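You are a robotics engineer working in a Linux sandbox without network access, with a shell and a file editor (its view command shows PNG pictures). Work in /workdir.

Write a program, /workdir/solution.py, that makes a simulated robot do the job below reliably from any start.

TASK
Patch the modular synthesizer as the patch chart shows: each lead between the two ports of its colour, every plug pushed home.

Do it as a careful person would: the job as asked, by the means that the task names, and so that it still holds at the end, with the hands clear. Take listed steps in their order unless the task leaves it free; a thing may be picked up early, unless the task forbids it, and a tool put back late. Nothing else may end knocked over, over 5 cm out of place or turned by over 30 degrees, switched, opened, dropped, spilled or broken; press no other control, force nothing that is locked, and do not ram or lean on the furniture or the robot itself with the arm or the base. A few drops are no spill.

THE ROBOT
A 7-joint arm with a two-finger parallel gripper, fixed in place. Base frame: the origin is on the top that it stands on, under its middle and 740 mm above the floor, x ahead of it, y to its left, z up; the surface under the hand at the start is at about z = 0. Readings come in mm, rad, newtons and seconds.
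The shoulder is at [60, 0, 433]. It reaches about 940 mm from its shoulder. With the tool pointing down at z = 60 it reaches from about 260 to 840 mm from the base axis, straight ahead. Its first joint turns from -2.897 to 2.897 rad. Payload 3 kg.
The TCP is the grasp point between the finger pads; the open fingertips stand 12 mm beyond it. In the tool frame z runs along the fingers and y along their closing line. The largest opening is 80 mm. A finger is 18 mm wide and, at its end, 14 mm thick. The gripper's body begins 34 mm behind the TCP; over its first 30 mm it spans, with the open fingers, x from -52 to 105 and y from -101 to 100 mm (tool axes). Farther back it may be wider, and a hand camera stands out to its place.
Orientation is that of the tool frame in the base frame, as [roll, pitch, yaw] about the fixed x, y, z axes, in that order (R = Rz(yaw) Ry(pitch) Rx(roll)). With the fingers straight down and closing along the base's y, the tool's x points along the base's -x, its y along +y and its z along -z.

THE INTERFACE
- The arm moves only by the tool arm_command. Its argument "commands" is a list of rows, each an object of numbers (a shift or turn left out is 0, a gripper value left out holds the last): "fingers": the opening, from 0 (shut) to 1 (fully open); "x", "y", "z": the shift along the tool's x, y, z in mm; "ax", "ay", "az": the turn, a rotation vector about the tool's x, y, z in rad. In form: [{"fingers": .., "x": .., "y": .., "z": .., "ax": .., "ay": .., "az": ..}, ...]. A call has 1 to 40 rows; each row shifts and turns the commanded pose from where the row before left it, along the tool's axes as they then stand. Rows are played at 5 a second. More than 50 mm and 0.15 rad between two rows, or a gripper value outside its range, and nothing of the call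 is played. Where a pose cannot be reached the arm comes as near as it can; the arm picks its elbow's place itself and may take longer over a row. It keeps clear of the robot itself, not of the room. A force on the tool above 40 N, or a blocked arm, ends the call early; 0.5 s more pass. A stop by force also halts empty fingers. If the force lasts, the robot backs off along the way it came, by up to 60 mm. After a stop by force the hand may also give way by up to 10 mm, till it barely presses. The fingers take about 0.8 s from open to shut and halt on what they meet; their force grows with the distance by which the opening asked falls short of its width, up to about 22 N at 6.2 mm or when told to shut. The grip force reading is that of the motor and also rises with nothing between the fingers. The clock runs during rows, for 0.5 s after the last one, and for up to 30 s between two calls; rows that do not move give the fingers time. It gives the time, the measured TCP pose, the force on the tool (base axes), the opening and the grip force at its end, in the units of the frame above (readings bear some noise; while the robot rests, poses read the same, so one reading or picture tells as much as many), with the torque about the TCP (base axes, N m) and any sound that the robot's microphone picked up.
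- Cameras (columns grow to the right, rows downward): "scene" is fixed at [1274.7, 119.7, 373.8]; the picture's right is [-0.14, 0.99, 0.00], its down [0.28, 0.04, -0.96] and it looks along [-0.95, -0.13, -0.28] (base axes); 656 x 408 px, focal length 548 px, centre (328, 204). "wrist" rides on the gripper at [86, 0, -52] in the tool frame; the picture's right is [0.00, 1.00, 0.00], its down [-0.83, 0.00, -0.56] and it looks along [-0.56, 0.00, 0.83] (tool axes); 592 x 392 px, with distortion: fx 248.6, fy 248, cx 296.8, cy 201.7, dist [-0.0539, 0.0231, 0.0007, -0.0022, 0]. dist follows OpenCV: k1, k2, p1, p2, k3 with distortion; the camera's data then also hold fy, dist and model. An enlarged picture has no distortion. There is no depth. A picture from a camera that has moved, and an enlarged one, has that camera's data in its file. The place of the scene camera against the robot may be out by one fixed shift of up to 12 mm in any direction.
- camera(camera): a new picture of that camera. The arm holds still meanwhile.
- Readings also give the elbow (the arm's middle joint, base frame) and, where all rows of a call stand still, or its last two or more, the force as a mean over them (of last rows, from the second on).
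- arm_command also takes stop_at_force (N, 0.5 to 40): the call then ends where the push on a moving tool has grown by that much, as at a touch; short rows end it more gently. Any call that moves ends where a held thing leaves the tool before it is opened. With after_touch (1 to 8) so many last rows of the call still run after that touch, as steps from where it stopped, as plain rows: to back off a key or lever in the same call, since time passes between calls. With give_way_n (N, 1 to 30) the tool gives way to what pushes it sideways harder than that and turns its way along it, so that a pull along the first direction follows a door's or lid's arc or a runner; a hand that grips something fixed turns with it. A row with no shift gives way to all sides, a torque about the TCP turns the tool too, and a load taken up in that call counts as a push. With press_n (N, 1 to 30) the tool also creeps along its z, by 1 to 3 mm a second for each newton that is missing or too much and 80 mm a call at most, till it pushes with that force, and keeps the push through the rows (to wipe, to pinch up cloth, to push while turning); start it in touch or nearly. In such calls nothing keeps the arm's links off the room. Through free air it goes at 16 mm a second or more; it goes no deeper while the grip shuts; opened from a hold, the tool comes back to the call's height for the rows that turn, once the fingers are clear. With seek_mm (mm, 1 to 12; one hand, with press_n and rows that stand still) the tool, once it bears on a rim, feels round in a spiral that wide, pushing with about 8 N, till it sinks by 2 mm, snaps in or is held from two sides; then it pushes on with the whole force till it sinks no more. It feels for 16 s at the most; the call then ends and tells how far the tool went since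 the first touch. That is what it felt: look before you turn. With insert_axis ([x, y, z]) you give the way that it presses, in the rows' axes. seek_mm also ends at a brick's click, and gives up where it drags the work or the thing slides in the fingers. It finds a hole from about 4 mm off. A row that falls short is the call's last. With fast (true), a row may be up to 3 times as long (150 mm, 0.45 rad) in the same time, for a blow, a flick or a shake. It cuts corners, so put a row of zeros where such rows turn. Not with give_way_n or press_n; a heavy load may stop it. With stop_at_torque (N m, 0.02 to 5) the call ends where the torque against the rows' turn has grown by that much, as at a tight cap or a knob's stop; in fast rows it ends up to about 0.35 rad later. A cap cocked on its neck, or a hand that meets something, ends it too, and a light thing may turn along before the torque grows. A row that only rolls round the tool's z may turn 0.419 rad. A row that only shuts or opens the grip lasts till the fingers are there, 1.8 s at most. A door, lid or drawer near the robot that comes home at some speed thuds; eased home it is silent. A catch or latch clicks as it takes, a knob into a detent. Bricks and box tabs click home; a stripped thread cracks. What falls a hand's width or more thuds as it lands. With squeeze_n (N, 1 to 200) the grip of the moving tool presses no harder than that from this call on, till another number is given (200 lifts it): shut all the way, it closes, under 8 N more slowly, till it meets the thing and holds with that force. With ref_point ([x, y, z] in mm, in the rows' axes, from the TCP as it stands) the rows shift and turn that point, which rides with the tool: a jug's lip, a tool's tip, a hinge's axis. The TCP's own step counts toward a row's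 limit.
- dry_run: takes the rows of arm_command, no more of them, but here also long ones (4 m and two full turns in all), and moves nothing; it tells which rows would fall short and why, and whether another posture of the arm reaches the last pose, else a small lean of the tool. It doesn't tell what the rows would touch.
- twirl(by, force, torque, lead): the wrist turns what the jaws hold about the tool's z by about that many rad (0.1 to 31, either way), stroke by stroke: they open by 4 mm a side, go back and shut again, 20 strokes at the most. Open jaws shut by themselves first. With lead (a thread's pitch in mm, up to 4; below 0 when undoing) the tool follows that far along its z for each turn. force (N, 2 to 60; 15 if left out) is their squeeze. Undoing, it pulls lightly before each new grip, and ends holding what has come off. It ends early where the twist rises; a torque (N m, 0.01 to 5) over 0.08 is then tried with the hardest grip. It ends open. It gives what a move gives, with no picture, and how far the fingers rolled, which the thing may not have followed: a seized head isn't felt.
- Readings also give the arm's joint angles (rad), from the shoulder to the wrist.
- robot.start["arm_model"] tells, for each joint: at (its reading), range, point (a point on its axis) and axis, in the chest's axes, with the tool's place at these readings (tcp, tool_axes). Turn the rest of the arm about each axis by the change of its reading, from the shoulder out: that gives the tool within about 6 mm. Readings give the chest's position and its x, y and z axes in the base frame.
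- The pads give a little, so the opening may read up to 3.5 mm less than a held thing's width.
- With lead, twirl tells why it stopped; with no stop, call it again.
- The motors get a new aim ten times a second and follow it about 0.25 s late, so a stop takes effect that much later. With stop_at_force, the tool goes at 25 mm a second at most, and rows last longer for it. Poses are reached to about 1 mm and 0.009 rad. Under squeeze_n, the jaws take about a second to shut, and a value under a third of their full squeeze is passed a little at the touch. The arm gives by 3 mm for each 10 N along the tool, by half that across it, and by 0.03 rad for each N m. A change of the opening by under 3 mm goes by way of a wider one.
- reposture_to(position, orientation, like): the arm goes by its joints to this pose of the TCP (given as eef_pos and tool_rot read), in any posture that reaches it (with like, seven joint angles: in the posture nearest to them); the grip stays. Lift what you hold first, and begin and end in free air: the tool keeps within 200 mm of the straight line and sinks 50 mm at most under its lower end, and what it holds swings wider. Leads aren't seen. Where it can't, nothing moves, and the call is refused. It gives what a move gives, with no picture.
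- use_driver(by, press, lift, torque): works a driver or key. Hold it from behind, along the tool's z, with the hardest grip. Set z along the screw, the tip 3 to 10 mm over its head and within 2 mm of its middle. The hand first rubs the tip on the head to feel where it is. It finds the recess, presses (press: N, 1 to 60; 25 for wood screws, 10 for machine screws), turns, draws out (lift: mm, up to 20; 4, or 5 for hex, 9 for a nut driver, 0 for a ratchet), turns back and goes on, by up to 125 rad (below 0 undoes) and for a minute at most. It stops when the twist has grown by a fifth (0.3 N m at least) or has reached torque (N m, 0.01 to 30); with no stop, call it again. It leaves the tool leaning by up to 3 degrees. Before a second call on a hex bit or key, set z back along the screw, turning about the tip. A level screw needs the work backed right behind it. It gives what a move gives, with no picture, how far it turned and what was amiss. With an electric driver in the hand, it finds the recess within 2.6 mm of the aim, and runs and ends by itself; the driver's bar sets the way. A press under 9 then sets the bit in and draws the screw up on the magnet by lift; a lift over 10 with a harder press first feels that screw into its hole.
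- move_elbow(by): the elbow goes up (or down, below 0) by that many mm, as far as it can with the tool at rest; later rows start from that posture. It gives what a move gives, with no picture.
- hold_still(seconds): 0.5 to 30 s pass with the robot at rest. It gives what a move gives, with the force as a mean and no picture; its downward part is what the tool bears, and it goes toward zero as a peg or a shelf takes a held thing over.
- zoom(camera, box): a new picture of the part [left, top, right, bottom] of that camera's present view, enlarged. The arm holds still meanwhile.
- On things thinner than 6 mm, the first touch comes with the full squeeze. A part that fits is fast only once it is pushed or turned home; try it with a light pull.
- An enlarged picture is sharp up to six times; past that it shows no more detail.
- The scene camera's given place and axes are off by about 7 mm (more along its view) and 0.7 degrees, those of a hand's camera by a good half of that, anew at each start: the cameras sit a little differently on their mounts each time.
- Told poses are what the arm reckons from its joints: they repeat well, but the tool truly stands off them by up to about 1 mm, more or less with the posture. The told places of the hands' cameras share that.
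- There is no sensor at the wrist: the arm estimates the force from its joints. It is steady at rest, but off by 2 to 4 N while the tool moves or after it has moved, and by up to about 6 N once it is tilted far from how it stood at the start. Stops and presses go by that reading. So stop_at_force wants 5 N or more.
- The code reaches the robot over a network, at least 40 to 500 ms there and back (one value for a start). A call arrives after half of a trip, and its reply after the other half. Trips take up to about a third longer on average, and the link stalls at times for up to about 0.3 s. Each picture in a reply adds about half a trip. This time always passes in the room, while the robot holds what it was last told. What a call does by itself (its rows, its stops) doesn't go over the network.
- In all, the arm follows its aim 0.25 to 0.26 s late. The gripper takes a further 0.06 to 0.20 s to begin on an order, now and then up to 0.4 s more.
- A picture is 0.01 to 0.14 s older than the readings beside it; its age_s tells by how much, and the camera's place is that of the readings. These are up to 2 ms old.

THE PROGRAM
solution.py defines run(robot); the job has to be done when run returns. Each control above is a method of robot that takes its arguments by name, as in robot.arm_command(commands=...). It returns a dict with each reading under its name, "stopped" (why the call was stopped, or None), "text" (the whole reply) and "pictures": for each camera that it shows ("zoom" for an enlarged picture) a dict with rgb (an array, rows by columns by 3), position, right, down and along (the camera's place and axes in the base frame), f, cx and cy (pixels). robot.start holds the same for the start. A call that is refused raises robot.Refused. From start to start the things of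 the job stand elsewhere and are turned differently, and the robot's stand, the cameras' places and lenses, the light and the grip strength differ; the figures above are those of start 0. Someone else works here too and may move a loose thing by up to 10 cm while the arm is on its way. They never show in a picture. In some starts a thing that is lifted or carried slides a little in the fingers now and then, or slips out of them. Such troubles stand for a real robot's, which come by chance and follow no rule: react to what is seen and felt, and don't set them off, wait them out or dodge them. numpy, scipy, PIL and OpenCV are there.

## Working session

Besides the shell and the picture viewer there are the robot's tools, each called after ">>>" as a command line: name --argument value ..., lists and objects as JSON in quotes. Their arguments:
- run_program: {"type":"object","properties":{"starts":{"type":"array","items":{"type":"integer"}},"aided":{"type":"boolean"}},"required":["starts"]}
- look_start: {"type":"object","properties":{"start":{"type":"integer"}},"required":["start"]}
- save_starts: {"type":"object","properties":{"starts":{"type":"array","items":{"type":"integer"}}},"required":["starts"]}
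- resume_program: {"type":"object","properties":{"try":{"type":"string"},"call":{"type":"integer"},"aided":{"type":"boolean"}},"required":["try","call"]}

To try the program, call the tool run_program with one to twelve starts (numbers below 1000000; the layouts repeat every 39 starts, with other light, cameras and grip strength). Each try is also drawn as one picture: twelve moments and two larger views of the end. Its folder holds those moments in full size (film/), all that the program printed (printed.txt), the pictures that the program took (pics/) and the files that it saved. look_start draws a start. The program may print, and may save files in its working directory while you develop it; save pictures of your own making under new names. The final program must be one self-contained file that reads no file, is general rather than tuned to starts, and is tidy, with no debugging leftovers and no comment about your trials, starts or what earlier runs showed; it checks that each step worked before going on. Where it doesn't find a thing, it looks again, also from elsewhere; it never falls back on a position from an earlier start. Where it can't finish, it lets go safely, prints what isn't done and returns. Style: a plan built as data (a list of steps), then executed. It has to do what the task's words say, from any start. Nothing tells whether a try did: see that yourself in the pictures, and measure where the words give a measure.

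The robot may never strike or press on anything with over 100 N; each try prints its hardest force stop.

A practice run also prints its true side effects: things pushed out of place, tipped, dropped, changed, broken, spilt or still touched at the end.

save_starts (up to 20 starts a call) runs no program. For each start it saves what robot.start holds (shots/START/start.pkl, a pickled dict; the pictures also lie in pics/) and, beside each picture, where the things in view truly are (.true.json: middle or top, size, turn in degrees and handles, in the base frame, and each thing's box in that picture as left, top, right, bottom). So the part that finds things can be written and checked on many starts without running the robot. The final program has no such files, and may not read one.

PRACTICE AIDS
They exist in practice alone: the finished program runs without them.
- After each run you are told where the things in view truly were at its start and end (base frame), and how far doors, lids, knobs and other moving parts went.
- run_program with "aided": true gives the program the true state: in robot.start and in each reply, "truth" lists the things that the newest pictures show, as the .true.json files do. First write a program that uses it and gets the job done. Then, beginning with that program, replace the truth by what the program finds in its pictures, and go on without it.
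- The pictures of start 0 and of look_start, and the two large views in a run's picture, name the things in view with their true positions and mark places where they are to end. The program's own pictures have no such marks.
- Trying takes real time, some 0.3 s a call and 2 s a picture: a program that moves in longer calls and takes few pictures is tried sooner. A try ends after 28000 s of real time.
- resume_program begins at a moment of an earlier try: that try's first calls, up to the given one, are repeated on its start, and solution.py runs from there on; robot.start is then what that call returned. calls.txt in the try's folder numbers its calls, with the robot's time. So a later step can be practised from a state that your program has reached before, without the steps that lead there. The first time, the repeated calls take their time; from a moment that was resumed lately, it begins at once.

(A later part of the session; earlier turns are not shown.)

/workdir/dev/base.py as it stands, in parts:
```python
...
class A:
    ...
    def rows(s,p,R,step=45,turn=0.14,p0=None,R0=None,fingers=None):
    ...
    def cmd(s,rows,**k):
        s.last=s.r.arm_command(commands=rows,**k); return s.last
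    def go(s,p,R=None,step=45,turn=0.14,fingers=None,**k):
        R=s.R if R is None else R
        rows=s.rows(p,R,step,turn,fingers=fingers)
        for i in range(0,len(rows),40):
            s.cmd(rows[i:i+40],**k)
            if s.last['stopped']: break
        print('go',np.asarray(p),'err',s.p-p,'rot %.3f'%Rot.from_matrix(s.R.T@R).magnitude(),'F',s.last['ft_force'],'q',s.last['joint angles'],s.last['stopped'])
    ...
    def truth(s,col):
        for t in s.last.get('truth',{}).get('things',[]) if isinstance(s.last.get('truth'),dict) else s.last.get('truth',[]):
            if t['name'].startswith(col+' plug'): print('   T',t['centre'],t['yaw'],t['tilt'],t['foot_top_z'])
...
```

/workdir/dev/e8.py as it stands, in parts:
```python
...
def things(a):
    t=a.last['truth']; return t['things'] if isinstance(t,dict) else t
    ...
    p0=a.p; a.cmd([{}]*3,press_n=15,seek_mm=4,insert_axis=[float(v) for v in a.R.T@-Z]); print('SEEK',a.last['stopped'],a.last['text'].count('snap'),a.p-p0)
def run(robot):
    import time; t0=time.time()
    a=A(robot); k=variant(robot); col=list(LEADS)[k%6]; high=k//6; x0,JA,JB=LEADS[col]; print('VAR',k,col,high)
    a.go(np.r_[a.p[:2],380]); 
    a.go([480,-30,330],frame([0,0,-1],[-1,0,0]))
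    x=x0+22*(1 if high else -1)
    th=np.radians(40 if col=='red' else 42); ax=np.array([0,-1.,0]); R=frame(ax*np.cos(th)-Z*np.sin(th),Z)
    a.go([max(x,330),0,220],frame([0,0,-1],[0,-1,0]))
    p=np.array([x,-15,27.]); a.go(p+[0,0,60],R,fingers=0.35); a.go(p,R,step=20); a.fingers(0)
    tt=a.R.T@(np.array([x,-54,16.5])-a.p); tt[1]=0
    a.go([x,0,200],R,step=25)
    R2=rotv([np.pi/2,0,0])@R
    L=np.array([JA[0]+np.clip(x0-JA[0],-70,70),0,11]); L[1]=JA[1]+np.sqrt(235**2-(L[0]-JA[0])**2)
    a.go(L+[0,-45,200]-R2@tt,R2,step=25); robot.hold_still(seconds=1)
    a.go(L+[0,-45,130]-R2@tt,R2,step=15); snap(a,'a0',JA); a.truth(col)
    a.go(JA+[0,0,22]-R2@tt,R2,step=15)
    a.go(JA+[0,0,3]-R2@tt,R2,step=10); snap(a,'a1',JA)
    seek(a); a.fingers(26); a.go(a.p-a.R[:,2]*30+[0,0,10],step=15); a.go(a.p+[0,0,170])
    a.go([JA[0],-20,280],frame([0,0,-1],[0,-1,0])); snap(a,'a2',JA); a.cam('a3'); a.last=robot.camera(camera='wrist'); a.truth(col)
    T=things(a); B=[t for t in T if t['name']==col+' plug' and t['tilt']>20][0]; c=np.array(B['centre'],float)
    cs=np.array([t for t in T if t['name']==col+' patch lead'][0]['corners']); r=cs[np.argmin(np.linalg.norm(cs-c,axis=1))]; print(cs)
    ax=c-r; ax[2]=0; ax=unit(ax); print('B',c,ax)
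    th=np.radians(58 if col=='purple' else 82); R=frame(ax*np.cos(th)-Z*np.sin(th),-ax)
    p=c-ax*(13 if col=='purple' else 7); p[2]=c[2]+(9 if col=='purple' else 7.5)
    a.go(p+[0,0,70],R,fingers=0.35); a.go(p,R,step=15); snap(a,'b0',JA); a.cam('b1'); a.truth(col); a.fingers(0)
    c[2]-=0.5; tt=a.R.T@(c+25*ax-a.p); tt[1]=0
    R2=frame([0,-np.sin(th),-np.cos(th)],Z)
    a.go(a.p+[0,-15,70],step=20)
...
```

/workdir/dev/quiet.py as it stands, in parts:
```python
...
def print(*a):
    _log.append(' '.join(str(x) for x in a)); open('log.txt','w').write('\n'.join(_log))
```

View /workdir/view/m.png

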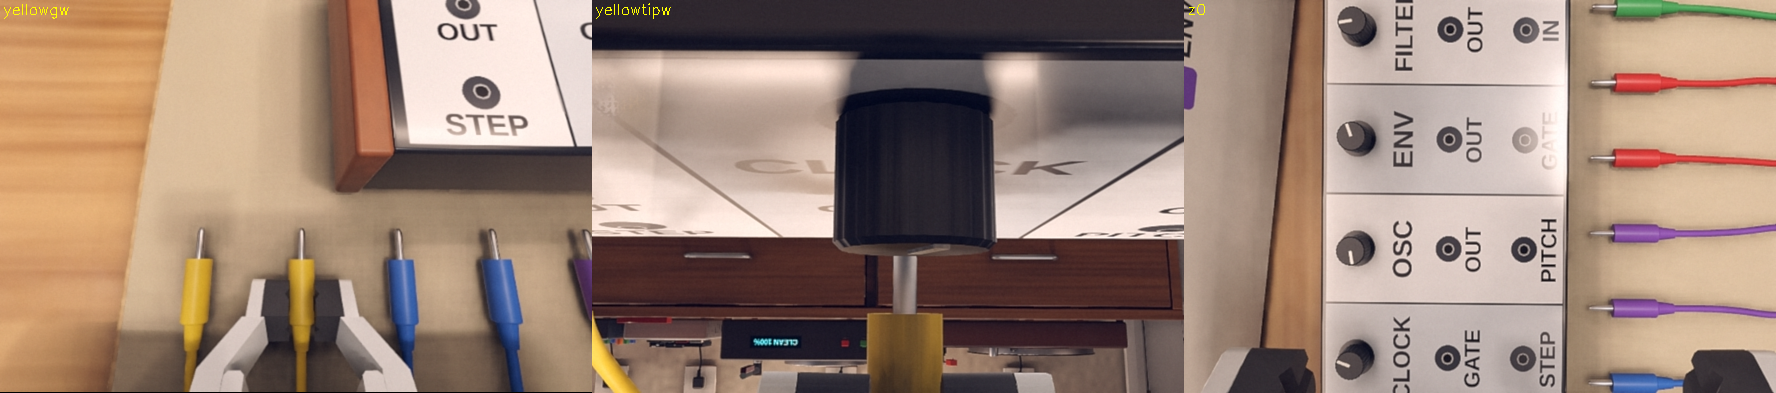

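```bash
cd /workdir; cat > dev/lay.py <<'E'
import json,glob,pickle,numpy as np
U=dict(yellow=-220,blue=-132,purple=-44,red=44,green=132,orange=220)
def layout(s):
    P={};yaw=None
    for f in glob.glob('/workdir/shots/%d/**/*.true.json'%s,recursive=True):
        for x in json.load(open(f))['things']:
            if x['name'].endswith(' plug'): P.setdefault(x['name'].split()[0],set()).add(tuple(x['centre']))
    C={k:np.mean(list(v),0) for k,v in P.items() if len(v)==2}
    ks=list(C); A=np.array([[1,U[k]] for k in ks]); sol=np.linalg.lstsq(A,np.array([C[k][:2] for k in ks]),rcond=None)[0]
    u=sol[1]/np.linalg.norm(sol[1]); v=np.array([-u[1],u[0]]); o=sol[0]+85*v
    return np.r_[o,57.],np.array([[u[0],v[0],0],[u[1],v[1],0],[0,0,1]])
if __name__=='__main__':
    for s in range(39):
        try:
            o,F=layout(s); st=pickle.load(open('/workdir/shots/%d/start.pkl'%s,'rb'))
            print(s,o.round(),'v yaw %.0f'%np.degrees(np.arctan2(F[1,1],F[0,1])),'base in panel',(-o@F).round()[:2],'tcp',((np.array(st['eef_pos'])-o)@F).round(), 'az diff %.0f'%np.degrees(np.arctan2(o[1],o[0])-np.arctan2(st['eef_pos'][1],st['eef_pos'][0])))
        except Exception as e: print(s,e)
E
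python3 dev/lay.py; grep -h '^go' runs/012_start0/log.txt | cut -c1-200
```

```text
0 [ 495. -114.   57.] v yaw -90 base in panel [ 495. -114.] tcp [ 32. 193. 258.] az diff 21
1 [ 285. -426.   57.] v yaw -137 base in panel [506. -80.] tcp [  90. -121.  306.] az diff -15
2 [498. -58.  57.] v yaw -90 base in panel [498. -57.] tcp [ 229. -346.  307.] az diff -54
3 [  45. -484.   57.] v yaw 180 base in panel [484.  48.] tcp [  27. -178.  314.] az diff -21
4 [507.  99.  57.] v yaw 89 base in panel [-505. -109.] tcp [ -27. -167.  317.] az diff 19
5 [493.  -0.  57.] v yaw -89 base in panel [493.  -9.] tcp [ 149. -425.  262.] az diff -52
6 [491.  -3.  57.] v yaw -91 base in panel [491.   6.] tcp [  8.  72. 241.] az diff 8
7 [504.  -2.  57.] v yaw -91 base in panel [504.   8.] tcp [ 42. 153. 249.] az diff 18
8 [ 495. -114.   57.] v yaw -90 base in panel [ 495. -114.] tcp [ 120. -421.  214.] az diff -52
9 [515.   0.  57.] v yaw 91 base in panel [-515.    6.] tcp [-203. -405.  272.] az diff 52
10 [500. 111.  57.] v yaw 90 base in panel [-500. -111.] tcp [ 16.   6. 231.] az diff -0
11 [509.  99.  57.] v yaw 90 base in panel [-509. -101.] tcp [-146. -444.  250.] az diff 55
12 [488.   8.  57.] v yaw -90 base in panel [488.   8.] tcp [  4. 161. 271.] az diff 19
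13 [361. 350.  57.] v yaw -44 base in panel [502. -17.] tcp [ 49. -37. 215.] az diff -4
14 [ 507. -105.   57.] v yaw -88 base in panel [ 504. -118.] tcp [ 67.  76. 219.] az diff 11
15 [485.   5.  57.] v yaw -91 base in panel [485.  15.] tcp [ 13.  91. 227.] az diff 11
16 [488.  12.  57.] v yaw -90 base in panel [488.  14.] tcp [ 35. 156. 263.] az diff 19
17 [495. -14.  57.] v yaw -90 base in panel [495. -14.] tcp [-21.  -7. 281.] az diff -1
18 [505.  -6.  57.] v yaw -89 base in panel [505. -11.] tcp [  88. -355.  292.] az diff -41
19 [504.  98.  57.] v yaw 89 base in panel [-503. -105.] tcp [ -32. -221.  262.] az diff 26
20 [316. 389.  57.] v yaw -46 base in panel [498.  57.] tcp [ 89. -74. 242.] az diff -11
21 [319. 389.  57.] v yaw -43 base in panel [502.  36.] tcp [ -19. -158.  280.] az diff -16
22 [499. -10.  57.] v yaw -91 base in panel [499.  -3.] tcp [ 179. -379.  220.] az diff -50
23 [346. 342.  57.] v yaw -46 base in panel [487.   8.] tcp [-44.  13. 232.] az diff 1
24 [453. -45.  57.] v yaw -89 base in panel [452. -56.] tcp [  -8. -116.  314.] az diff -14
25 [ 504. -100.   57.] v yaw -88 base in panel [ 501. -115.] tcp [  21. -151.  238.] az diff -17
26 [495. -64.  57.] v yaw -90 base in panel [495. -64.] tcp [   1. -211.  302.] az diff -24
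27 [321. 380.  57.] v yaw -44 base in panel [496.  31.] tcp [ -3. 109. 210.] az diff 12
28 [500.  -8.  57.] v yaw -91 base in panel [500.   1.] tcp [  11. -220.  254.] az diff -24
29 [ 490. -107.   57.] v yaw -89 base in panel [ 489. -113.] tcp [ -26. -112.  267.] az diff -13
30 [325. 376.  57.] v yaw -45 base in panel [495.  36.] tcp [ 20. 116. 210.] az diff 14
31 [499. -45.  57.] v yaw -91 base in panel [500. -40.] tcp [ 27.  -7. 258.] az diff -1
32 [490.  -9.  57.] v yaw -91 base in panel [490.  -3.] tcp [ -50. -110.  234.] az diff -12
33 [497.  92.  57.] v yaw -90 base in panel [497.  92.] tcp [  98. -257.  244.] az diff -31
34 [495. -64.  57.] v yaw -90 base in panel [495. -64.] tcp [ 10. -64. 257.] az diff -7
35 [ 359. -356.   57.] v yaw -133 base in panel [505. -15.] tcp [ 46.  17. 269.] az diff 2
36 [ 499. -102.   57.] v yaw -89 base in panel [ 496. -115.] tcp [ -39. -147.  289.] az diff -16
37 [488. -59.  57.] v yaw -91 base in panel [489. -53.] tcp [  22. -185.  266.] az diff -22
38 [ 317. -324.   57.] v yaw -136 base in panel [453.   2.] tcp [ 137. -366.  209.] az diff -49
go [ 462.8 -307.1  380. ] err [-0.3  0.2  0.7] rot 0.000 F [1.6, 0.5, -0.9] q [-0.637, -0.065, -0.016, 2.283, -0.002, 0.922, -0.649] None
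go [480 -30 330] err [ 0.7  0.5 -0.9] rot 0.004 F [1.5, 0.2, -0.6] q [-0.349, -0.232, 0.286, 2.609, 0.089, 0.756, -0.134] None
go [517   0 220] err [ 0.2 -0.4  0.1] rot 0.006 F [-0.9, 1.3, -0.8] q [-0.269, 0.141, 0.255, 2.546, -0.073, 0.459, -1.525] None
go [517. -15.  87.] err [-0.3 -0.6  0.6] rot 0.004 F [0.9, -0.2, -0.3] q [0.244, 0.644, -0.051, 2.234, -1.14, 0.895, -0.344] None
go [517. -15.  27.] err [-0.1  1.4 -0.6] rot 0.006 F [0.4, 0.1, 1.2] q [0.255, 0.82, -0.063, 2.128, -1.171, 0.855, -0.267] None
go [517   0 200] err [-0.7  0.5  0.1] rot 0.001 F [-0.1, -0.5, -0.3] q [0.251, 0.337, -0.007, 2.351, -1.007, 1.021, -0.524] None
go [537.5   36.51 251.47] err [ 0.8  -0.01  0.23] rot 0.004 F [1.0, 1.9, -1.9] q [-0.412, 0.208, 0.291, 2.368, 0.895, 0.911, -2.381] None
go [537.5   36.51 181.47] err [ 0.2  -0.01 -0.77] rot 0.004 F [0.4, 2.8, -0.6] q [-0.401, 0.391, 0.295, 2.337, 0.946, 0.789, -2.498] None
go [ 467.5  -142.83  119.47] err [ 0.6  -0.67 -0.67] rot 0.007 F [0.7, 0.9, -1.4] q [-0.625, 0.536, 0.093, 2.274, 0.74, 0.909, -2.747] None
go [ 467.5  -142.83  100.47] err [-0.4   0.13  0.43] rot 0.005 F [2.2, 1.8, -2.2] q [-0.632, 0.586, 0.099, 2.257, 0.759, 0.885, -2.77] None
go [ 467.4  -164.39  115.12] err [ 0.1  -0.61 -0.22] rot 0.003 F [0.6, 2.9, -2.3] q [-0.663, 0.574, 0.08, 2.22, 0.716, 0.962, -2.756] None
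go [ 467.5 -165.   284.9] err [-0.2  0.2  0.2] rot 0.003 F [1.8, 2.0, -1.8] q [-0.674, 0.162, 0.061, 2.295, 0.627, 1.246, -2.555] None
go [467.5 -20.  280. ] err [-0.1 -0.2  0. ] rot 0.006 F [0.6, 0.8, -0.8] q [-0.436, -0.161, 0.403, 2.691, 0.115, 0.597, -1.709] None
```

```bash
cd /workdir; cat > dev/kin.py <<'E'
import numpy as np,pickle
from scipy.spatial.transform import Rotation as Rot
np.set_printoptions(precision=2,suppress=True,linewidth=200)
Z=np.array([0,0,1.])
def unit(v): v=np.asarray(v,float); return v/np.linalg.norm(v)
def frame(z,x):
    z=unit(z); x=unit(np.asarray(x,float)-z*np.dot(x,z)); return np.column_stack([x,np.cross(z,x),z])
class K:
    def __init__(s,st):
        m=st['arm_model']; s.at=np.array(m['at']); s.lim=np.array(m['range']); c=np.array(st['chest position']); s.pt=np.array(m['point'])+c; s.ax=np.array(m['axis']); s.tcp=np.array(m['tcp'])+c; s.R=np.array(m['tool_axes']).T
    def fk(s,q):
        Rs=Rot.from_rotvec(s.ax*(q-s.at)[:,None]).as_matrix(); R=np.eye(3); t=np.zeros(3); P=[];A=[]
        for i in range(7):
            P.append(R@s.pt[i]+t); A.append(R@s.ax[i]); t=t+R@(s.pt[i]-Rs[i]@s.pt[i]); R=R@Rs[i]
        return R@s.tcp+t,R@s.R,np.array(P),np.array(A)
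    def jac(s,q):
        p,R,P,A=s.fk(q); return p,R,np.vstack([np.cross(A,p-P).T/300,A.T])
    def ik(s,q,p,R,n=100):
        q=q.copy()
        for _ in range(n):
            p0,R0,J=s.jac(q); e=np.r_[(p-p0)/300,Rot.from_matrix(R@R0.T).as_rotvec()]
            if np.linalg.norm(e)<1e-4: break
            e*=min(1,0.1/np.linalg.norm(e)); q+=J.T@np.linalg.solve(J@J.T+1e-5*np.eye(6),e)
        return q
    def swivel(s,q,d):
        p,R,J=s.jac(q); n=np.linalg.svd(J)[2][-1]; n*=np.sign(n[2]); return s.ik(q+n*d,p,R)
if __name__=='__main__':
    st=pickle.load(open('shots/0/start.pkl','rb')); k=K(st); q0=np.array([0,0,0,2.3,0,.8,0])
    for y0 in (-95,110):
      for th,az in ((50,90),(50,130),(42,90),(42,130)):
        h=np.array([np.cos(np.radians(az)),np.sin(np.radians(az)),0]); t=np.radians(th)
        q=k.ik(q0,np.array([550,y0,200.]),frame(-Z,h)); R=frame(-h*np.sin(t)-Z*np.cos(t),h); q=k.ik(q,np.array([550,y0,80.]),R)
        print('y',y0,'th',th,'az',az)
        for d in (-1,1):
            r=q
            for i in range(13):
                if i%4==0 and (i or d<0): print('   ',r,k.fk(r)[2][3].round())
                r=k.swivel(r,0.2*d)
E
python3 dev/kin.py
```

```text
y -95 th 50 az 90
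    [ 0.83  0.95 -0.76  2.22 -0.59  0.45  2.39] [299. 176. 569.]
    [ 1.05  1.15 -0.88  2.25 -0.    0.38  1.97] [269. 237. 515.]
    [ 1.23  1.38 -0.95  2.22  0.6   0.46  1.55] [231. 278. 447.]
    [ 1.43  1.72 -1.06  2.16  1.13  0.74  1.25] [174. 293. 345.]
    [ 0.45  0.77 -0.43  2.17 -1.05  0.68  2.66] [320.  89. 609.]
    [-0.03  0.71  0.05  2.14 -1.34  0.94  2.77] [328.  -3. 619.]
    [-0.51  0.81  0.54  2.13 -1.57  1.24  2.81] [324. -98. 599.]
y -95 th 50 az 130
    [ 1.04  1.28 -0.83  2.47  0.2  -0.46  1.42] [273. 245. 471.]
    [ 1.16  1.43 -1.01  2.46 -0.31 -0.46  1.98] [252. 264. 435.]
    [ 1.25  1.66 -1.17  2.39 -0.76 -0.57  2.54] [230. 273. 374.]
    [ 1.37  2.07 -1.33  2.28 -0.98 -0.85  3.06] [192. 246. 264.]
    [ 0.86  1.15 -0.61  2.41  0.67 -0.53  0.87] [302. 208. 502.]
    [ 0.51  1.02 -0.29  2.31  0.94 -0.74  0.37] [343. 130. 531.]
    [ 0.02  1.01  0.14  2.24  0.97 -1.02  0.02] [370.  19. 533.]
y -95 th 42 az 90
    [ 0.76  0.88 -0.73  2.26 -0.52  0.35  2.27] [304. 154. 586.]
    [ 0.97  1.05 -0.84  2.28  0.08  0.3   1.84] [282. 213. 542.]
    [ 1.14  1.26 -0.92  2.24  0.68  0.39  1.41] [251. 260. 482.]
    [ 1.36  1.6  -1.05  2.18  1.2   0.69  1.12] [197. 292. 383.]
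    [ 0.4   0.72 -0.43  2.2  -1.01  0.54  2.58] [318.  72. 620.]
    [-0.08  0.67  0.05  2.17 -1.31  0.8   2.71] [320. -17. 629.]
    [-0.57  0.77  0.54  2.16 -1.54  1.09  2.75] [ 311. -110.  610.]
y -95 th 42 az 130
    [ 0.89  1.1  -0.78  2.47  0.09 -0.44  1.31] [300. 203. 523.]
    [ 1.01  1.25 -0.99  2.45 -0.42 -0.46  1.87] [286. 229. 489.]
    [ 1.12  1.49 -1.16  2.36 -0.85 -0.59  2.43] [267. 252. 425.]
    [ 1.24  1.94 -1.34  2.26 -1.   -0.91  2.92] [230. 246. 302.]
    [ 0.71  1.   -0.54  2.43  0.57 -0.49  0.77] [319. 165. 546.]
    [ 0.38  0.91 -0.21  2.34  0.91 -0.65  0.27] [344.  95. 562.]
    [-0.09  0.94  0.23  2.26  0.99 -0.91 -0.1 ] [363.  -8. 556.]
y 110 th 50 az 90
    [ 0.8   0.82 -0.36  2.   -0.62  0.93  2.58] [279. 183. 591.]
    [ 1.18  1.   -0.72  2.03 -0.16  0.8   2.29] [224. 257. 551.]
    [ 1.46  1.28 -0.95  2.02  0.38  0.84  1.93] [162. 307. 476.]
    [ 1.67  1.67 -1.14  1.97  0.89  1.07  1.62] [104. 317. 369.]
    [ 0.34  0.79  0.11  1.96 -0.97  1.14  2.77] [323. 102. 597.]
    [-0.11  0.92  0.59  1.93 -1.27  1.42  2.89] [356.  14. 570.]
    [-0.45  1.23  1.    1.92 -1.6   1.79  2.93] [372. -73. 495.]
y 110 th 50 az 130
    [ 1.33  1.02 -0.89  2.28 -0.94  0.18  2.55] [192. 274. 553.]
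    [ 1.42  1.11 -0.93  2.32 -0.65  0.1   2.34] [171. 291. 530.]
    [ 1.42  1.11 -0.93  2.32 -0.65  0.1   2.34] [171. 291. 530.]
    [ 1.42  1.11 -0.93  2.32 -0.65  0.1   2.34] [171. 291. 530.]
    [ 0.99  0.79 -0.58  2.23 -1.38  0.47  2.79] [247. 204. 606.]
    [ 0.51  0.68 -0.1   2.22 -1.61  0.77  2.82] [293. 120. 628.]
    [-0.01  0.73  0.41  2.23 -1.79  1.06  2.78] [327.  31. 619.]
y 110 th 42 az 90
    [ 0.76  0.77 -0.36  2.06 -0.59  0.79  2.53] [280. 168. 606.]
    [ 1.14  0.93 -0.7   2.09 -0.11  0.68  2.22] [231. 242. 571.]
    [ 1.41  1.19 -0.92  2.08  0.44  0.74  1.85] [174. 298. 504.]
    [ 1.63  1.55 -1.12  2.03  0.95  0.98  1.55] [115. 320. 402.]
    [ 0.29  0.73  0.1   2.03 -0.94  0.98  2.74] [318.  87. 612.]
    [-0.16  0.86  0.58  2.   -1.25  1.25  2.86] [348.  -0. 587.]
    [-0.51  1.17  0.99  1.98 -1.56  1.62  2.91] [363. -91. 515.]
y 110 th 42 az 130
    [ 1.25  0.96 -0.86  2.31 -0.83  0.09  2.37] [211. 255. 571.]
    [ 1.32  1.01 -0.88  2.35 -0.53  0.04  2.14] [196. 271. 556.]
    [ 1.32  1.01 -0.88  2.35 -0.53  0.04  2.14] [196. 271. 556.]
    [ 1.32  1.01 -0.88  2.35 -0.53  0.04  2.14] [196. 271. 556.]
    [ 0.95  0.77 -0.6   2.24 -1.32  0.33  2.68] [255. 190. 613.]
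    [ 0.46  0.65 -0.12  2.22 -1.57  0.62  2.73] [294. 106. 635.]
    [-0.05  0.69  0.39  2.23 -1.74  0.89  2.71] [322.  19. 627.]
```

```bash
cd /workdir; cat dev/quiet.py; cat dev/variants.py | cut -c1-200 | head -20; python3 - <<'E'
s=open('dev/e8.py').read()
s=s.replace("a.last=robot.camera(camera='wrist'); a.truth(col)\n    T=things(a)","a.cmd([{}]); tr=robot.camera(camera='wrist')['truth']\n    T=tr['things'] if isinstance(tr,dict) else tr")
s=s.replace("def run(robot):","def run0(robot):").replace("high=k//6","high=1")
s+='''
def limits(robot):
    a=A(robot); a.go(np.r_[a.p[:2],430]); y0=110 if abs(a.p[1])<150 else -95
    h=np.array([0,1.,0]); a.go([550,y0,430],frame(-Z,[-1,0,0])); a.go([550,y0,330],frame(-Z,h))
    for th in (10,20,30,42,50):
        t=np.radians(th); R=frame(-h*np.sin(t)-Z*np.cos(t),h)
        r=robot.dry_run(commands=a.rows([550,y0,330],R)); print('DRY',{k:v for k,v in r.items() if k!='truth'})
        a.go([550,y0,330],R); print(a.last['elbow'])
    r=robot.move_elbow(by=-60); a.last=r; print(r['text'])
    a.go([550,y0,330],R)
    r=robot.reposture_to(position=[550,y0,400],orientation=[np.pi,0,np.pi],like=[0,0,0,2.3,0,.8,0]); print(r['text'])
def run(robot):
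    try:
        if np.linalg.norm(np.array(robot.start['eef_pos'])-[462.8,-307.1,314.7])<5: run0(robot)
        else: limits(robot)
    except Exception:
        import traceback; print(traceback.format_exc())
'''
open('dev/e9.py','w').write(s)
E
cat dev/base.py dev/quiet.py dev/variants.py dev/e9.py > solution.py
```

```text
import builtins
_log=[]
def print(*a):
    _log.append(' '.join(str(x) for x in a)); open('log.txt','w').write('\n'.join(_log))
KEYS=[[462.8, -307.1, 314.7], [523.7, 107.5, 309.3], [474.8, -100.0, 306.9], [422.6, 169.7, 295.1], [447.8, -86.5, 343.5], [336.6, -307.3, 373.5], [405.6, -193.0, 313.2], [411.3, -344.1, 297.9], [438.
def variant(robot): return int(np.argmin(np.linalg.norm(np.array(KEYS)-robot.start["eef_pos"],axis=1)))
```

>>> run_program --starts '[39,78,117,156,195,10,8]' --aided true

```text
start 39: the program ran to its end; ended at 21 s after 16 calls; force stops 0; side effects: none; picture: runs/013_start39/film.png
truly, at the start (base frame, mm): red patch lead middle [451.0, 52.0, 14.0]; red plug middle [473.0, -29.0, 17.0], turned 180.0 degrees; red plug middle [429.0, -29.0, 17.0], turned -180.0 degrees; yellow patch lead middle [715.0, 51.0, 14.0]; yellow plug middle [737.0, -29.0, 17.0], turned 180.0 degrees; yellow plug middle [693.0, -29.0, 17.0], turned -180.0 degrees; green patch lead middle [363.0, 52.0, 14.0]; green plug middle [385.0, -29.0, 17.0], turned 180.0 degrees; green plug middle [341.0, -29.0, 17.0], turned -180.0 degrees; blue patch lead middle [627.0, 51.0, 14.0]; blue plug middle [649.0, -29.0, 17.0], turned 180.0 degrees; blue plug middle [605.0, -29.0, 17.0], turned -180.0 degrees; orange patch lead middle [275.0, 51.0, 14.0]; orange plug middle [297.0, -29.0, 17.0], turned 180.0 degrees;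 orange plug middle [253.0, -29.0, 17.0], turned -180.0 degrees; purple patch lead middle [539.0, 51.0, 14.0]
truly, at the end (base frame, mm): red patch lead middle [451.0, 52.0, 14.0]; red plug middle [473.0, -29.0, 17.0], turned 180.0 degrees; red plug middle [429.0, -29.0, 17.0], turned -180.0 degrees; yellow patch lead middle [715.0, 51.0, 14.0]; yellow plug middle [737.0, -29.0, 17.0], turned 180.0 degrees; yellow plug middle [693.0, -29.0, 17.0], turned -180.0 degrees; green patch lead middle [363.0, 52.0, 14.0]; green plug middle [385.0, -29.0, 17.0], turned 180.0 degrees; green plug middle [341.0, -29.0, 17.0], turned -180.0 degrees; blue patch lead middle [627.0, 51.0, 14.0]; blue plug middle [649.0, -29.0, 17.0], turned 180.0 degrees; blue plug middle [605.0, -29.0, 17.0], turned -180.0 degrees; orange patch lead middle [275.0, 51.0, 14.0]; orange plug middle [297.0, -29.0, 17.0], turned 180.0 degrees; orange plug middle [253.0, -29.0, 17.0], turned -180.0 degrees; purple patch lead middle [539.0, 51.0, 14.0]

start 78: the program ran to its end; ended at 22 s after 16 calls; force stops 0; side effects: none; picture: runs/013_start78/film.png
truly, at the start (base frame, mm): red patch lead middle [451.0, 52.0, 14.0]; red plug middle [473.0, -29.0, 17.0], turned 180.0 degrees; red plug middle [429.0, -29.0, 17.0], turned -180.0 degrees; yellow patch lead middle [715.0, 51.0, 14.0]; yellow plug middle [737.0, -29.0, 17.0], turned 180.0 degrees; yellow plug middle [693.0, -29.0, 17.0], turned -180.0 degrees; green patch lead middle [363.0, 52.0, 14.0]; green plug middle [385.0, -29.0, 17.0], turned 180.0 degrees; green plug middle [341.0, -29.0, 17.0], turned -180.0 degrees; blue patch lead middle [627.0, 51.0, 14.0]; blue plug middle [649.0, -29.0, 17.0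], turned 180.0 degrees; blue plug middle [605.0, -29.0, 17.0], turned -180.0 degrees; orange patch lead middle [275.0, 51.0, 14.0]; orange plug middle [297.0, -29.0, 17.0], turned 180.0 degrees; orange plug middle [253.0, -29.0, 17.0], turned -180.0 degrees; purple patch lead middle [539.0, 51.0, 14.0]
truly, at the end (base frame, mm): red patch lead middle [451.0, 52.0, 14.0]; red plug middle [473.0, -29.0, 17.0], turned 180.0 degrees; red plug middle [429.0, -29.0, 17.0], turned -180.0 degrees; yellow patch lead middle [715.0, 51.0, 14.0]; yellow plug middle [737.0, -29.0, 17.0], turned 180.0 degrees; yellow plug middle [693.0, -29.0, 17.0], turned -180.0 degrees; green patch lead middle [363.0, 52.0, 14.0]; green plug middle [385.0, -29.0, 17.0], turned 180.0 degrees; green plug middle [341.0, -29.0, 17.0], turned -180.0 degrees; blue patch lead middle [627.0, 51.0, 14.0]; blue plug middle [649.0, -29.0, 17.0], turned 180.0 degrees; blue plug middle [605.0, -29.0, 17.0], turned -180.0 degrees; orange patch lead middle [275.0, 51.0, 14.0]; orange plug middle [297.0, -29.0, 17.0], turned 180.0 degrees; orange plug middle [253.0, -29.0, 17.0], turned -180.0 degrees; purple patch lead middle [539.0, 51.0, 14.0]

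start 117: the program ran to its end; ended at 23 s after 16 calls; force stops 0; side effects: none; picture: runs/013_start117/film.png
truly, at the start (base frame, mm): red patch lead middle [451.0, 52.0, 14.0]; red plug middle [473.0, -29.0, 17.0], turned 180.0 degrees; red plug middle [429.0, -29.0, 17.0], turned -180.0 degrees; yellow patch lead middle [715.0, 51.0, 14.0]; yellow plug middle [737.0, -29.0, 17.0], turned 180.0 degrees; yellow plug middle [693.0, -29.0, 17.0], turned -180.0 degrees; green patch lead middle [363.0, 52.0, 14.0]; green plug middle [385.0, -29.0, 17.0], turned 180.0 degrees; green plug middle [341.0, -29.0, 17.0], turned -180.0 degrees; blue patch lead middle [627.0, 51.0, 14.0]; blue plug middle [649.0, -29.0, 17.0], turned 180.0 degrees; blue plug middle [605.0, -29.0, 17.0], turned -180.0 degrees; orange patch lead middle [275.0, 51.0, 14.0]; orange plug middle [297.0, -29.0, 17.0], turned 180.0 degrees; orange plug middle [253.0, -29.0, 17.0], turned -180.0 degrees; purple patch lead middle [539.0, 51.0, 14.0]
truly, at the end (base frame, mm): red patch lead middle [451.0, 52.0, 14.0]; red plug middle [473.0, -29.0, 17.0], turned 180.0 degrees; red plug middle [429.0, -29.0, 17.0], turned -180.0 degrees; yellow patch lead middle [715.0, 51.0, 14.0]; yellow plug middle [737.0, -29.0, 17.0], turned 180.0 degrees; yellow plug middle [693.0, -29.0, 17.0], turned -180.0 degrees; green patch lead middle [363.0, 52.0, 14.0]; green plug middle [385.0, -29.0, 17.0], turned 180.0 degrees; green plug middle [341.0, -29.0, 17.0], turned -180.0 degrees; blue patch lead middle [627.0, 51.0, 14.0]; blue plug middle [649.0, -29.0, 17.0], turned 180.0 degrees; blue plug middle [605.0, -29.0, 17.0], turned -180.0 degrees; orange patch lead middle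 [275.0, 51.0, 14.0]; orange plug middle [297.0, -29.0, 17.0], turned 180.0 degrees; orange plug middle [253.0, -29.0, 17.0], turned -180.0 degrees; purple patch lead middle [539.0, 51.0, 14.0]

start 156: the program ran to its end; ended at 21 s after 16 calls; force stops 0; side effects: none; picture: runs/013_start156/film.png
truly, at the start (base frame, mm): red patch lead middle [451.0, 52.0, 14.0]; red plug middle [473.0, -29.0, 17.0], turned 180.0 degrees; red plug middle [429.0, -29.0, 17.0], turned -180.0 degrees; yellow patch lead middle [715.0, 51.0, 14.0]; yellow plug middle [737.0, -29.0, 17.0], turned 180.0 degrees; yellow plug middle [693.0, -29.0, 17.0], turned -180.0 degrees; green patch lead middle [363.0, 52.0, 14.0]; green plug middle [385.0, -29.0, 17.0], turned 180.0 degrees; green plug middle [341.0, -29.0, 17.0], turned -180.0 degrees; blue patch lead middle [627.0, 51.0, 14.0]; blue plug middle [649.0, -29.0, 17.0], turned 180.0 degrees; blue plug middle [605.0, -29.0, 17.0], turned -180.0 degrees; orange patch lead middle [275.0, 51.0, 14.0]; orange plug middle [297.0, -29.0, 17.0], turned 180.0 degrees; orange plug middle [253.0, -29.0, 17.0], turned -180.0 degrees; purple patch lead middle [539.0, 51.0, 14.0]
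truly, at the end (base frame, mm): red patch lead middle [451.0, 52.0, 14.0]; red plug middle [473.0, -29.0, 17.0], turned 180.0 degrees; red plug middle [429.0, -29.0, 17.0], turned -180.0 degrees; yellow patch lead middle [715.0, 51.0, 14.0]; yellow plug middle [737.0, -29.0, 17.0], turned 180.0 degrees; yellow plug middle [693.0, -29.0, 17.0], turned -180.0 degrees; green patch lead middle [363.0, 52.0, 14.0]; green plug middle [385.0, -29.0, 17.0], turned 180.0 degrees; green plug middle [341.0, -29.0, 17.0], turned -180.0 degrees; blue patch lead middle [627.0, 51.0, 14.0]; blue plug middle [649.0, -29.0, 17.0], turned 180.0 degrees; blue plug middle [605.0, -29.0, 17.0], turned -180.0 degrees; orange patch lead middle [275.0, 51.0, 14.0]; orange plug middle [297.0, -29.0, 17.0], turned 180.0 degrees; orange plug middle [253.0, -29.0, 17.0], turned -180.0 degrees; purple patch lead middle [539.0, 51.0, 14.0]

start 195: the program ran to its end; ended at 26 s after 16 calls; force stops 0; side effects: none; picture: runs/013_start195/film.png
truly, at the start (base frame, mm): red patch lead middle [451.0, 52.0, 14.0]; red plug middle [473.0, -29.0, 17.0], turned 180.0 degrees; red plug middle [429.0, -29.0, 17.0], turned -180.0 degrees; yellow patch lead middle [715.0, 51.0, 14.0]; yellow plug middle [737.0, -29.0, 17.0], turned 180.0 degrees; yellow plug middle [693.0, -29.0, 17.0], turned -180.0 degrees; green patch lead middle [363.0, 52.0, 14.0]; green plug middle [385.0, -29.0, 17.0], turned 180.0 degrees; green plug middle [341.0, -29.0, 17.0], turned -180.0 degrees; blue patch lead middle [627.0, 51.0, 14.0]; blue plug middle [649.0, -29.0, 17.0], turned 180.0 degrees; blue plug middle [605.0, -29.0, 17.0], turned -180.0 degrees; orange patch lead middle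 [275.0, 51.0, 14.0]; orange plug middle [297.0, -29.0, 17.0], turned 180.0 degrees; orange plug middle [253.0, -29.0, 17.0], turned -180.0 degrees; purple patch lead middle [539.0, 51.0, 14.0]
truly, at the end (base frame, mm): red patch lead middle [451.0, 52.0, 14.0]; red plug middle [473.0, -29.0, 17.0], turned 180.0 degrees; red plug middle [429.0, -29.0, 17.0], turned -180.0 degrees; yellow patch lead middle [715.0, 51.0, 14.0]; yellow plug middle [737.0, -29.0, 17.0], turned 180.0 degrees; yellow plug middle [693.0, -29.0, 17.0], turned -180.0 degrees; green patch lead middle [363.0, 52.0, 14.0]; green plug middle [385.0, -29.0, 17.0], turned 180.0 degrees; green plug middle [341.0, -29.0, 17.0], turned -180.0 degrees; blue patch lead middle [627.0, 51.0, 14.0]; blue plug middle [649.0, -29.0, 17.0], turned 180.0 degrees; blue plug middle [605.0, -29.0, 17.0], turned -180.0 degrees; orange patch lead middle [275.0, 51.0, 14.0]; orange plug middle [297.0, -29.0, 17.0], turned 180.0 degrees; orange plug middle [253.0, -29.0, 17.0], turned -180.0 degrees; purple patch lead middle [539.0, 51.0, 14.0]

start 10: the program ran to its end; ended at 24 s after 16 calls; force stops 0; side effects: none; picture: runs/013_start10/film.png
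truly, at the start (base frame, mm): red patch lead middle [544.0, -55.0, 14.0]; red plug middle [522.0, 26.0, 17.0], turned 0.0 degrees; red plug middle [566.0, 26.0, 17.0], turned 0.0 degrees; yellow patch lead middle [280.0, -54.0, 14.0]; yellow plug middle [258.0, 26.0, 17.0], turned 0.0 degrees; yellow plug middle [302.0, 26.0, 17.0], turned 0.0 degrees; green patch lead middle [632.0, -55.0, 14.0]; green plug middle [610.0, 26.0, 17.0], turned 0.0 degrees; green plug middle [654.0, 26.0, 17.0], turned 0.0 degrees; blue patch lead middle [368.0, -55.0, 14.0]; blue plug middle [346.0, 26.0, 17.0], turned 0.0 degrees; blue plug middle [390.0, 26.0, 17.0], turned 0.0 degrees; orange patch lead middle [720.0, -55.0, 14.0]; orange plug middle [698.0, 26.0, 17.0], turned 0.0 degrees; orange plug middle [742.0, 25.0, 17.0], turned 0.0 degrees; purple patch lead middle [456.0, -55.0, 14.0]
truly, at the end (base frame, mm): red patch lead middle [544.0, -55.0, 14.0]; red plug middle [522.0, 26.0, 17.0], turned 0.0 degrees; red plug middle [566.0, 26.0, 17.0], turned 0.0 degrees; yellow patch lead middle [280.0, -54.0, 14.0]; yellow plug middle [258.0, 26.0, 17.0], turned 0.0 degrees; yellow plug middle [302.0, 26.0, 17.0], turned 0.0 degrees; green patch lead middle [632.0, -55.0, 14.0]; green plug middle [610.0, 26.0, 17.0], turned 0.0 degrees; green plug middle [654.0, 26.0, 17.0], turned 0.0 degrees; blue patch lead middle [368.0, -55.0, 14.0]; blue plug middle [346.0, 26.0, 17.0], turned 0.0 degrees; blue plug middle [390.0, 26.0, 17.0], turned 0.0 degrees; orange patch lead middle [720.0, -55.0, 14.0]; orange plug middle [698.0, 26.0, 17.0], turned 0.0 degrees; orange plug middle [742.0, 25.0, 17.0], turned 0.0 degrees; purple patch lead middle [456.0, -55.0, 14.0]

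start 8: the program ran to its end; ended at 22 s after 16 calls; force stops 0; side effects: none; picture: runs/013_start8/film.png
truly, at the start (base frame, mm): red patch lead middle [451.0, 52.0, 14.0]; red plug middle [473.0, -29.0, 17.0], turned 180.0 degrees; red plug middle [429.0, -29.0, 17.0], turned -180.0 degrees; yellow patch lead middle [715.0, 51.0, 14.0]; yellow plug middle [737.0, -29.0, 17.0], turned 180.0 degrees; yellow plug middle [693.0, -29.0, 17.0], turned -180.0 degrees; green patch lead middle [363.0, 52.0, 14.0]; green plug middle [385.0, -29.0, 17.0], turned 180.0 degrees; green plug middle [341.0, -29.0, 17.0], turned -180.0 degrees; blue patch lead middle [627.0, 51.0, 14.0]; blue plug middle [649.0, -29.0, 17.0], turned 180.0 degrees; blue plug middle [605.0, -29.0, 17.0], turned -180.0 degrees; orange patch lead middle [275.0, 51.0, 14.0]; orange plug middle [297.0, -29.0, 17.0], turned 180.0 degrees; orange plug middle [253.0, -29.0, 17.0], turned -180.0 degrees; purple patch lead middle [539.0, 51.0, 14.0]
truly, at the end (base frame, mm): red patch lead middle [451.0, 52.0, 14.0]; red plug middle [473.0, -29.0, 17.0], turned 180.0 degrees; red plug middle [429.0, -29.0, 17.0], turned -180.0 degrees; yellow patch lead middle [715.0, 51.0, 14.0]; yellow plug middle [737.0, -29.0, 17.0], turned 180.0 degrees; yellow plug middle [693.0, -29.0, 17.0], turned -180.0 degrees; green patch lead middle [363.0, 52.0, 14.0]; green plug middle [385.0, -29.0, 17.0], turned 180.0 degrees; green plug middle [341.0, -29.0, 17.0], turned -180.0 degrees; blue patch lead middle [627.0, 51.0, 14.0]; blue plug middle [649.0, -29.0, 17.0], turned 180.0 degrees; blue plug middle [605.0, -29.0, 17.0], turned -180.0 degrees; orange patch lead middle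 [275.0, 51.0, 14.0]; orange plug middle [297.0, -29.0, 17.0], turned 180.0 degrees; orange plug middle [253.0, -29.0, 17.0], turned -180.0 degrees; purple patch lead middle [539.0, 51.0, 14.0]
```

```bash
cd /workdir; cut -c1-420 runs/013_start10/log.txt; echo; grep -v DRY runs/013_start8/log.txt | cut -c1-200 | head -14
```

```text
go [516.2 116.5 430. ] err [-0.7  0.   0.3] rot 0.002 F [-0.4, 1.0, -2.6] q [0.243, -0.229, 0.007, 2.328, 0.002, 1.04, 0.248] None
go [550 110 430] err [ 0.5 -0.4 -0.9] rot 0.003 F [-2.0, 0.8, -1.9] q [0.23, -0.127, -0.009, 2.224, -0.002, 1.049, 0.218] None
go [550 110 330] err [ 0.2 -0.5  0.3] rot 0.007 F [-2.5, 1.0, -0.4] q [0.171, 0.005, 0.051, 2.346, 0.0, 0.796, 1.796] None
DRY {'stopped': None, 'text': 'every row is in reach', 'every row is in reach': '', 'pictures': {}}
go [550 110 330] err [0.4 0.  0.3] rot 0.006 F [-2.0, 0.3, 1.4] q [0.195, 0.024, 0.07, 2.313, -0.229, 0.862, 1.984] None
[147.0, 23.0, 747.1]
DRY {'stopped': None, 'text': 'every row is in reach', 'every row is in reach': '', 'pictures': {}}
go [550 110 330] err [ 0.2  0.3 -0.1] rot 0.009 F [-0.9, 0.9, -1.9] q [1.77, 0.749, -1.534, 2.258, 0.494, 0.997, 1.494] None
[98.1, 229.0, 662.0]
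DRY {'stopped': None, 'text': 'every row is in reach', 'every row is in reach': '', 'pictures': {}}
go [550 110 330] err [ 0.  -0.5  0. ] rot 0.004 F [0.1, 2.2, -0.2] q [1.77, 0.866, -1.508, 2.224, 0.412, 1.042, 1.555] None
[91.9, 255.0, 633.8]
DRY {'stopped': None, 'text': 'every row is in reach', 'every row is in reach': '', 'pictures': {}}
go [550 110 330] err [-0.1  0.5  0.2] rot 0.004 F [-1.5, 2.0, -1.1] q [1.773, 0.998, -1.48, 2.183, 0.325, 1.093, 1.627] None
[85.9, 280.9, 598.2]
DRY {'stopped': None, 'text': 'every row is in reach', 'every row is in reach': '', 'pictures': {}}
go [550 110 330] err [-0.3  0.6 -0.2] rot 0.006 F [-2.3, 1.9, 0.6] q [1.77, 1.089, -1.456, 2.147, 0.26, 1.138, 1.669] None
[84.1, 295.0, 571.0]
clock: 17.6
eef_pos: [549.7, 110.3, 329.7]
tool_rot: [-3.138, 0.878, 1.574]
ft_force: [-1.3, 0.8, -0.4]
wrist_torque: [-0.23, 0.02, -0.08]
gripper_width: 80.1
gripper_force: 0.0
joint angles: [1.785, 1.306, -1.518, 2.133, 0.475, 1.208, 1.506]
elbow: [75.1, 317.1, 511.9]
chest position: [-0.1, -0.1, 432.8]
chest axes: [[1.0, 0.0, 0.0], [0.0, 1.0, 0.0], [0.0, 0.0, 1.0]]
go [550 110 330] err [ 0.5 -0.4 -0.4] rot 0.004 F [-2.1, 0.4, 0.9] q [1.784, 1.302, -1.518, 2.135, 0.48, 1.203, 1.506] None
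clock: 23.7
eef_pos: [549.9, 110.3, 400.4]
tool_rot: [3.138, 0.001, 3.14]
ft_force: [-1.7, 0.6, -2.9]
wrist_torque: [-0.27, -0.2, -0.25]
gripper_width: 80.1
gripper_force: 0.1
joint angles: [0.047, -0.103, 0.171, 2.271, 0.024, 0.969, 0.204]
elbow: [108.0, 16.0, 756.2]
chest position: [-0.1, -0.1, 432.8]
chest axes: [[1.0, 0.0, 0.0], [0.0, 1.0, 0.0], [0.0, 0.0, 1.0]]

go [375.4 307.2 430. ] err [-0.7 -0.3  0.3] rot 0.002 F [-1.3, 0.7, -2.0] q [0.735, -0.323, 0.035, 2.419, 0.012, 1.044, 0.763] None
go [550 -95 430] err [ 0.6 -0.2  0.5] rot 0.003 F [-0.4, -0.3, -1.6] q [0.386, -0.164, -0.557, 2.231, -0.098, 1.054, -0.117] None
go [550 -95 330] err [ 1.4  0.4 -1.2] rot 0.006 F [-2.3, 1.6, -0.9] q [0.283, 0.002, -0.471, 2.354, -0.007, 0.791, 1.389] None
go [550 -95 330] err [-0.7  0.1  1.1] rot 0.013 F [-1.2, 0.8, -1.0] q [0.295, -0.023, -0.447, 2.384, -0.258, 0.759, 1.595] None
[135.1, -14.9, 750.9]
go [550 -95 330] err [ 0.8 -0.1 -0.2] rot 0.007 F [-1.7, 0.5, 0.8] q [0.311, -0.002, -0.417, 2.37, -0.501, 0.806, 1.824] None
[142.0, -9.1, 749.0]
go [550 -95 330] err [-0.9 -0.6  0.3] rot 0.007 F [-2.4, 2.8, -0.5] q [0.33, 0.007, -0.393, 2.37, -0.707, 0.864, 2.012] None
[145.1, -4.1, 748.0]
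go [550 -95 330] err [ 0.1  0.7 -0.2] rot 0.004 F [-2.0, 1.9, 0.2] q [1.517, 0.848, -1.527, 2.414, 0.178, 0.695, 1.435] None
[155.1, 233.9, 638.9]
go [550 -95 330] err [ 0.6 -0.6  0. ] rot 0.004 F [-2.4, 2.5, 1.2] q [1.524, 0.967, -1.503, 2.41, 0.147, 0.695, 1.497] None
[154.9, 259.0, 608.0]
clock: 16.8
```

```bash
cd /workdir
mkdir -p src; cat > dev/col.py <<'E'
import sys; sys.path.insert(0,'dev')
from lay import *
import cv2
def proj(p,P):
    C=np.column_stack([p['right'],p['down'],p['along']]); q=(np.asarray(P)-p['position'])@C; x=q[...,:2]/q[...,2:]; r=(x*x).sum(-1,keepdims=True); d=p['dist']
    return x*(1+d[0]*r+d[1]*r*r)*[p['f'],p['fy']]+[p['cx']-.5,p['cy']-.5]
def samp(p,P):
    uv=proj(p,P).round().astype(int); ok=(uv[:,0]>5)&(uv[:,0]<586)&(uv[:,1]>5)&(uv[:,1]<270); return p['rgb'][uv[ok,1],uv[ok,0]].astype(np.float32)
R={}
for s in range(39):
    o,F=layout(s); p=pickle.load(open('shots/%d/start.pkl'%s,'rb'))['pictures']['wrist']; L=lambda a:o+np.array(a,float)@F.T
    if ((p['position']-o)@F)[1]>100: continue
    w=samp(p,L([[u,v,0] for u in np.arange(-150,151,10) for v in (-25,0,25,50)]))
    if len(w)<30: continue
    w=w[w.max(1)<245]; g=np.median(w/w.mean(1,keepdims=True),0); R.setdefault('gain',[]).append(g*100)
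    items={k:[[u+d,v,-40] for d in(-22,22) for v in(-82,-87,-92)] for k,u in U.items()}
    items['mat']=[[u,-215,-46] for u in range(-250,250,20)]; items['wood']=[[u,-240,-57] for u in range(-250,250,20)]; items['cheek']=[[u,v,2] for u in(-174,174) for v in range(-30,70,10)]
    for k,P in items.items():
        c=samp(p,L(P))
        if len(c)<3: continue
        h=cv2.cvtColor((c/g/255)[None].astype(np.float32),cv2.COLOR_RGB2HSV)[0]; h[:,0]=(h[:,0]+30)%360-30; h[:,1:]*=100
        R.setdefault(k,[]).append(h[np.argsort(h[:,1])[int(len(h)*.7)]])
for k,v in R.items(): print(k,len(v),np.percentile(v,[5,50,95],axis=0).T.round().tolist())
E
python3 dev/col.py
```

```text
gain 33 [[100.0, 104.0, 107.0], [98.0, 100.0, 101.0], [93.0, 97.0, 100.0]]
yellow 25 [[40.0, 46.0, 50.0], [36.0, 65.0, 71.0], [53.0, 72.0, 91.0]]
blue 32 [[33.0, 220.0, 226.0], [15.0, 56.0, 66.0], [41.0, 60.0, 78.0]]
purple 33 [[33.0, 273.0, 292.0], [19.0, 47.0, 52.0], [40.0, 54.0, 76.0]]
red 30 [[-3.0, -0.0, 19.0], [34.0, 66.0, 71.0], [51.0, 64.0, 79.0]]
green 26 [[51.0, 130.0, 137.0], [22.0, 49.0, 56.0], [38.0, 50.0, 64.0]]
orange 12 [[19.0, 24.0, 31.0], [33.0, 68.0, 76.0], [50.0, 70.0, 79.0]]
mat 31 [[32.0, 39.0, 286.0], [19.0, 22.0, 30.0], [41.0, 68.0, 87.0]]
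wood 31 [[30.0, 33.0, 35.0], [41.0, 47.0, 51.0], [58.0, 69.0, 85.0]]
cheek 28 [[-3.0, 18.0, 24.0], [38.0, 49.0, 54.0], [27.0, 56.0, 68.0]]
```

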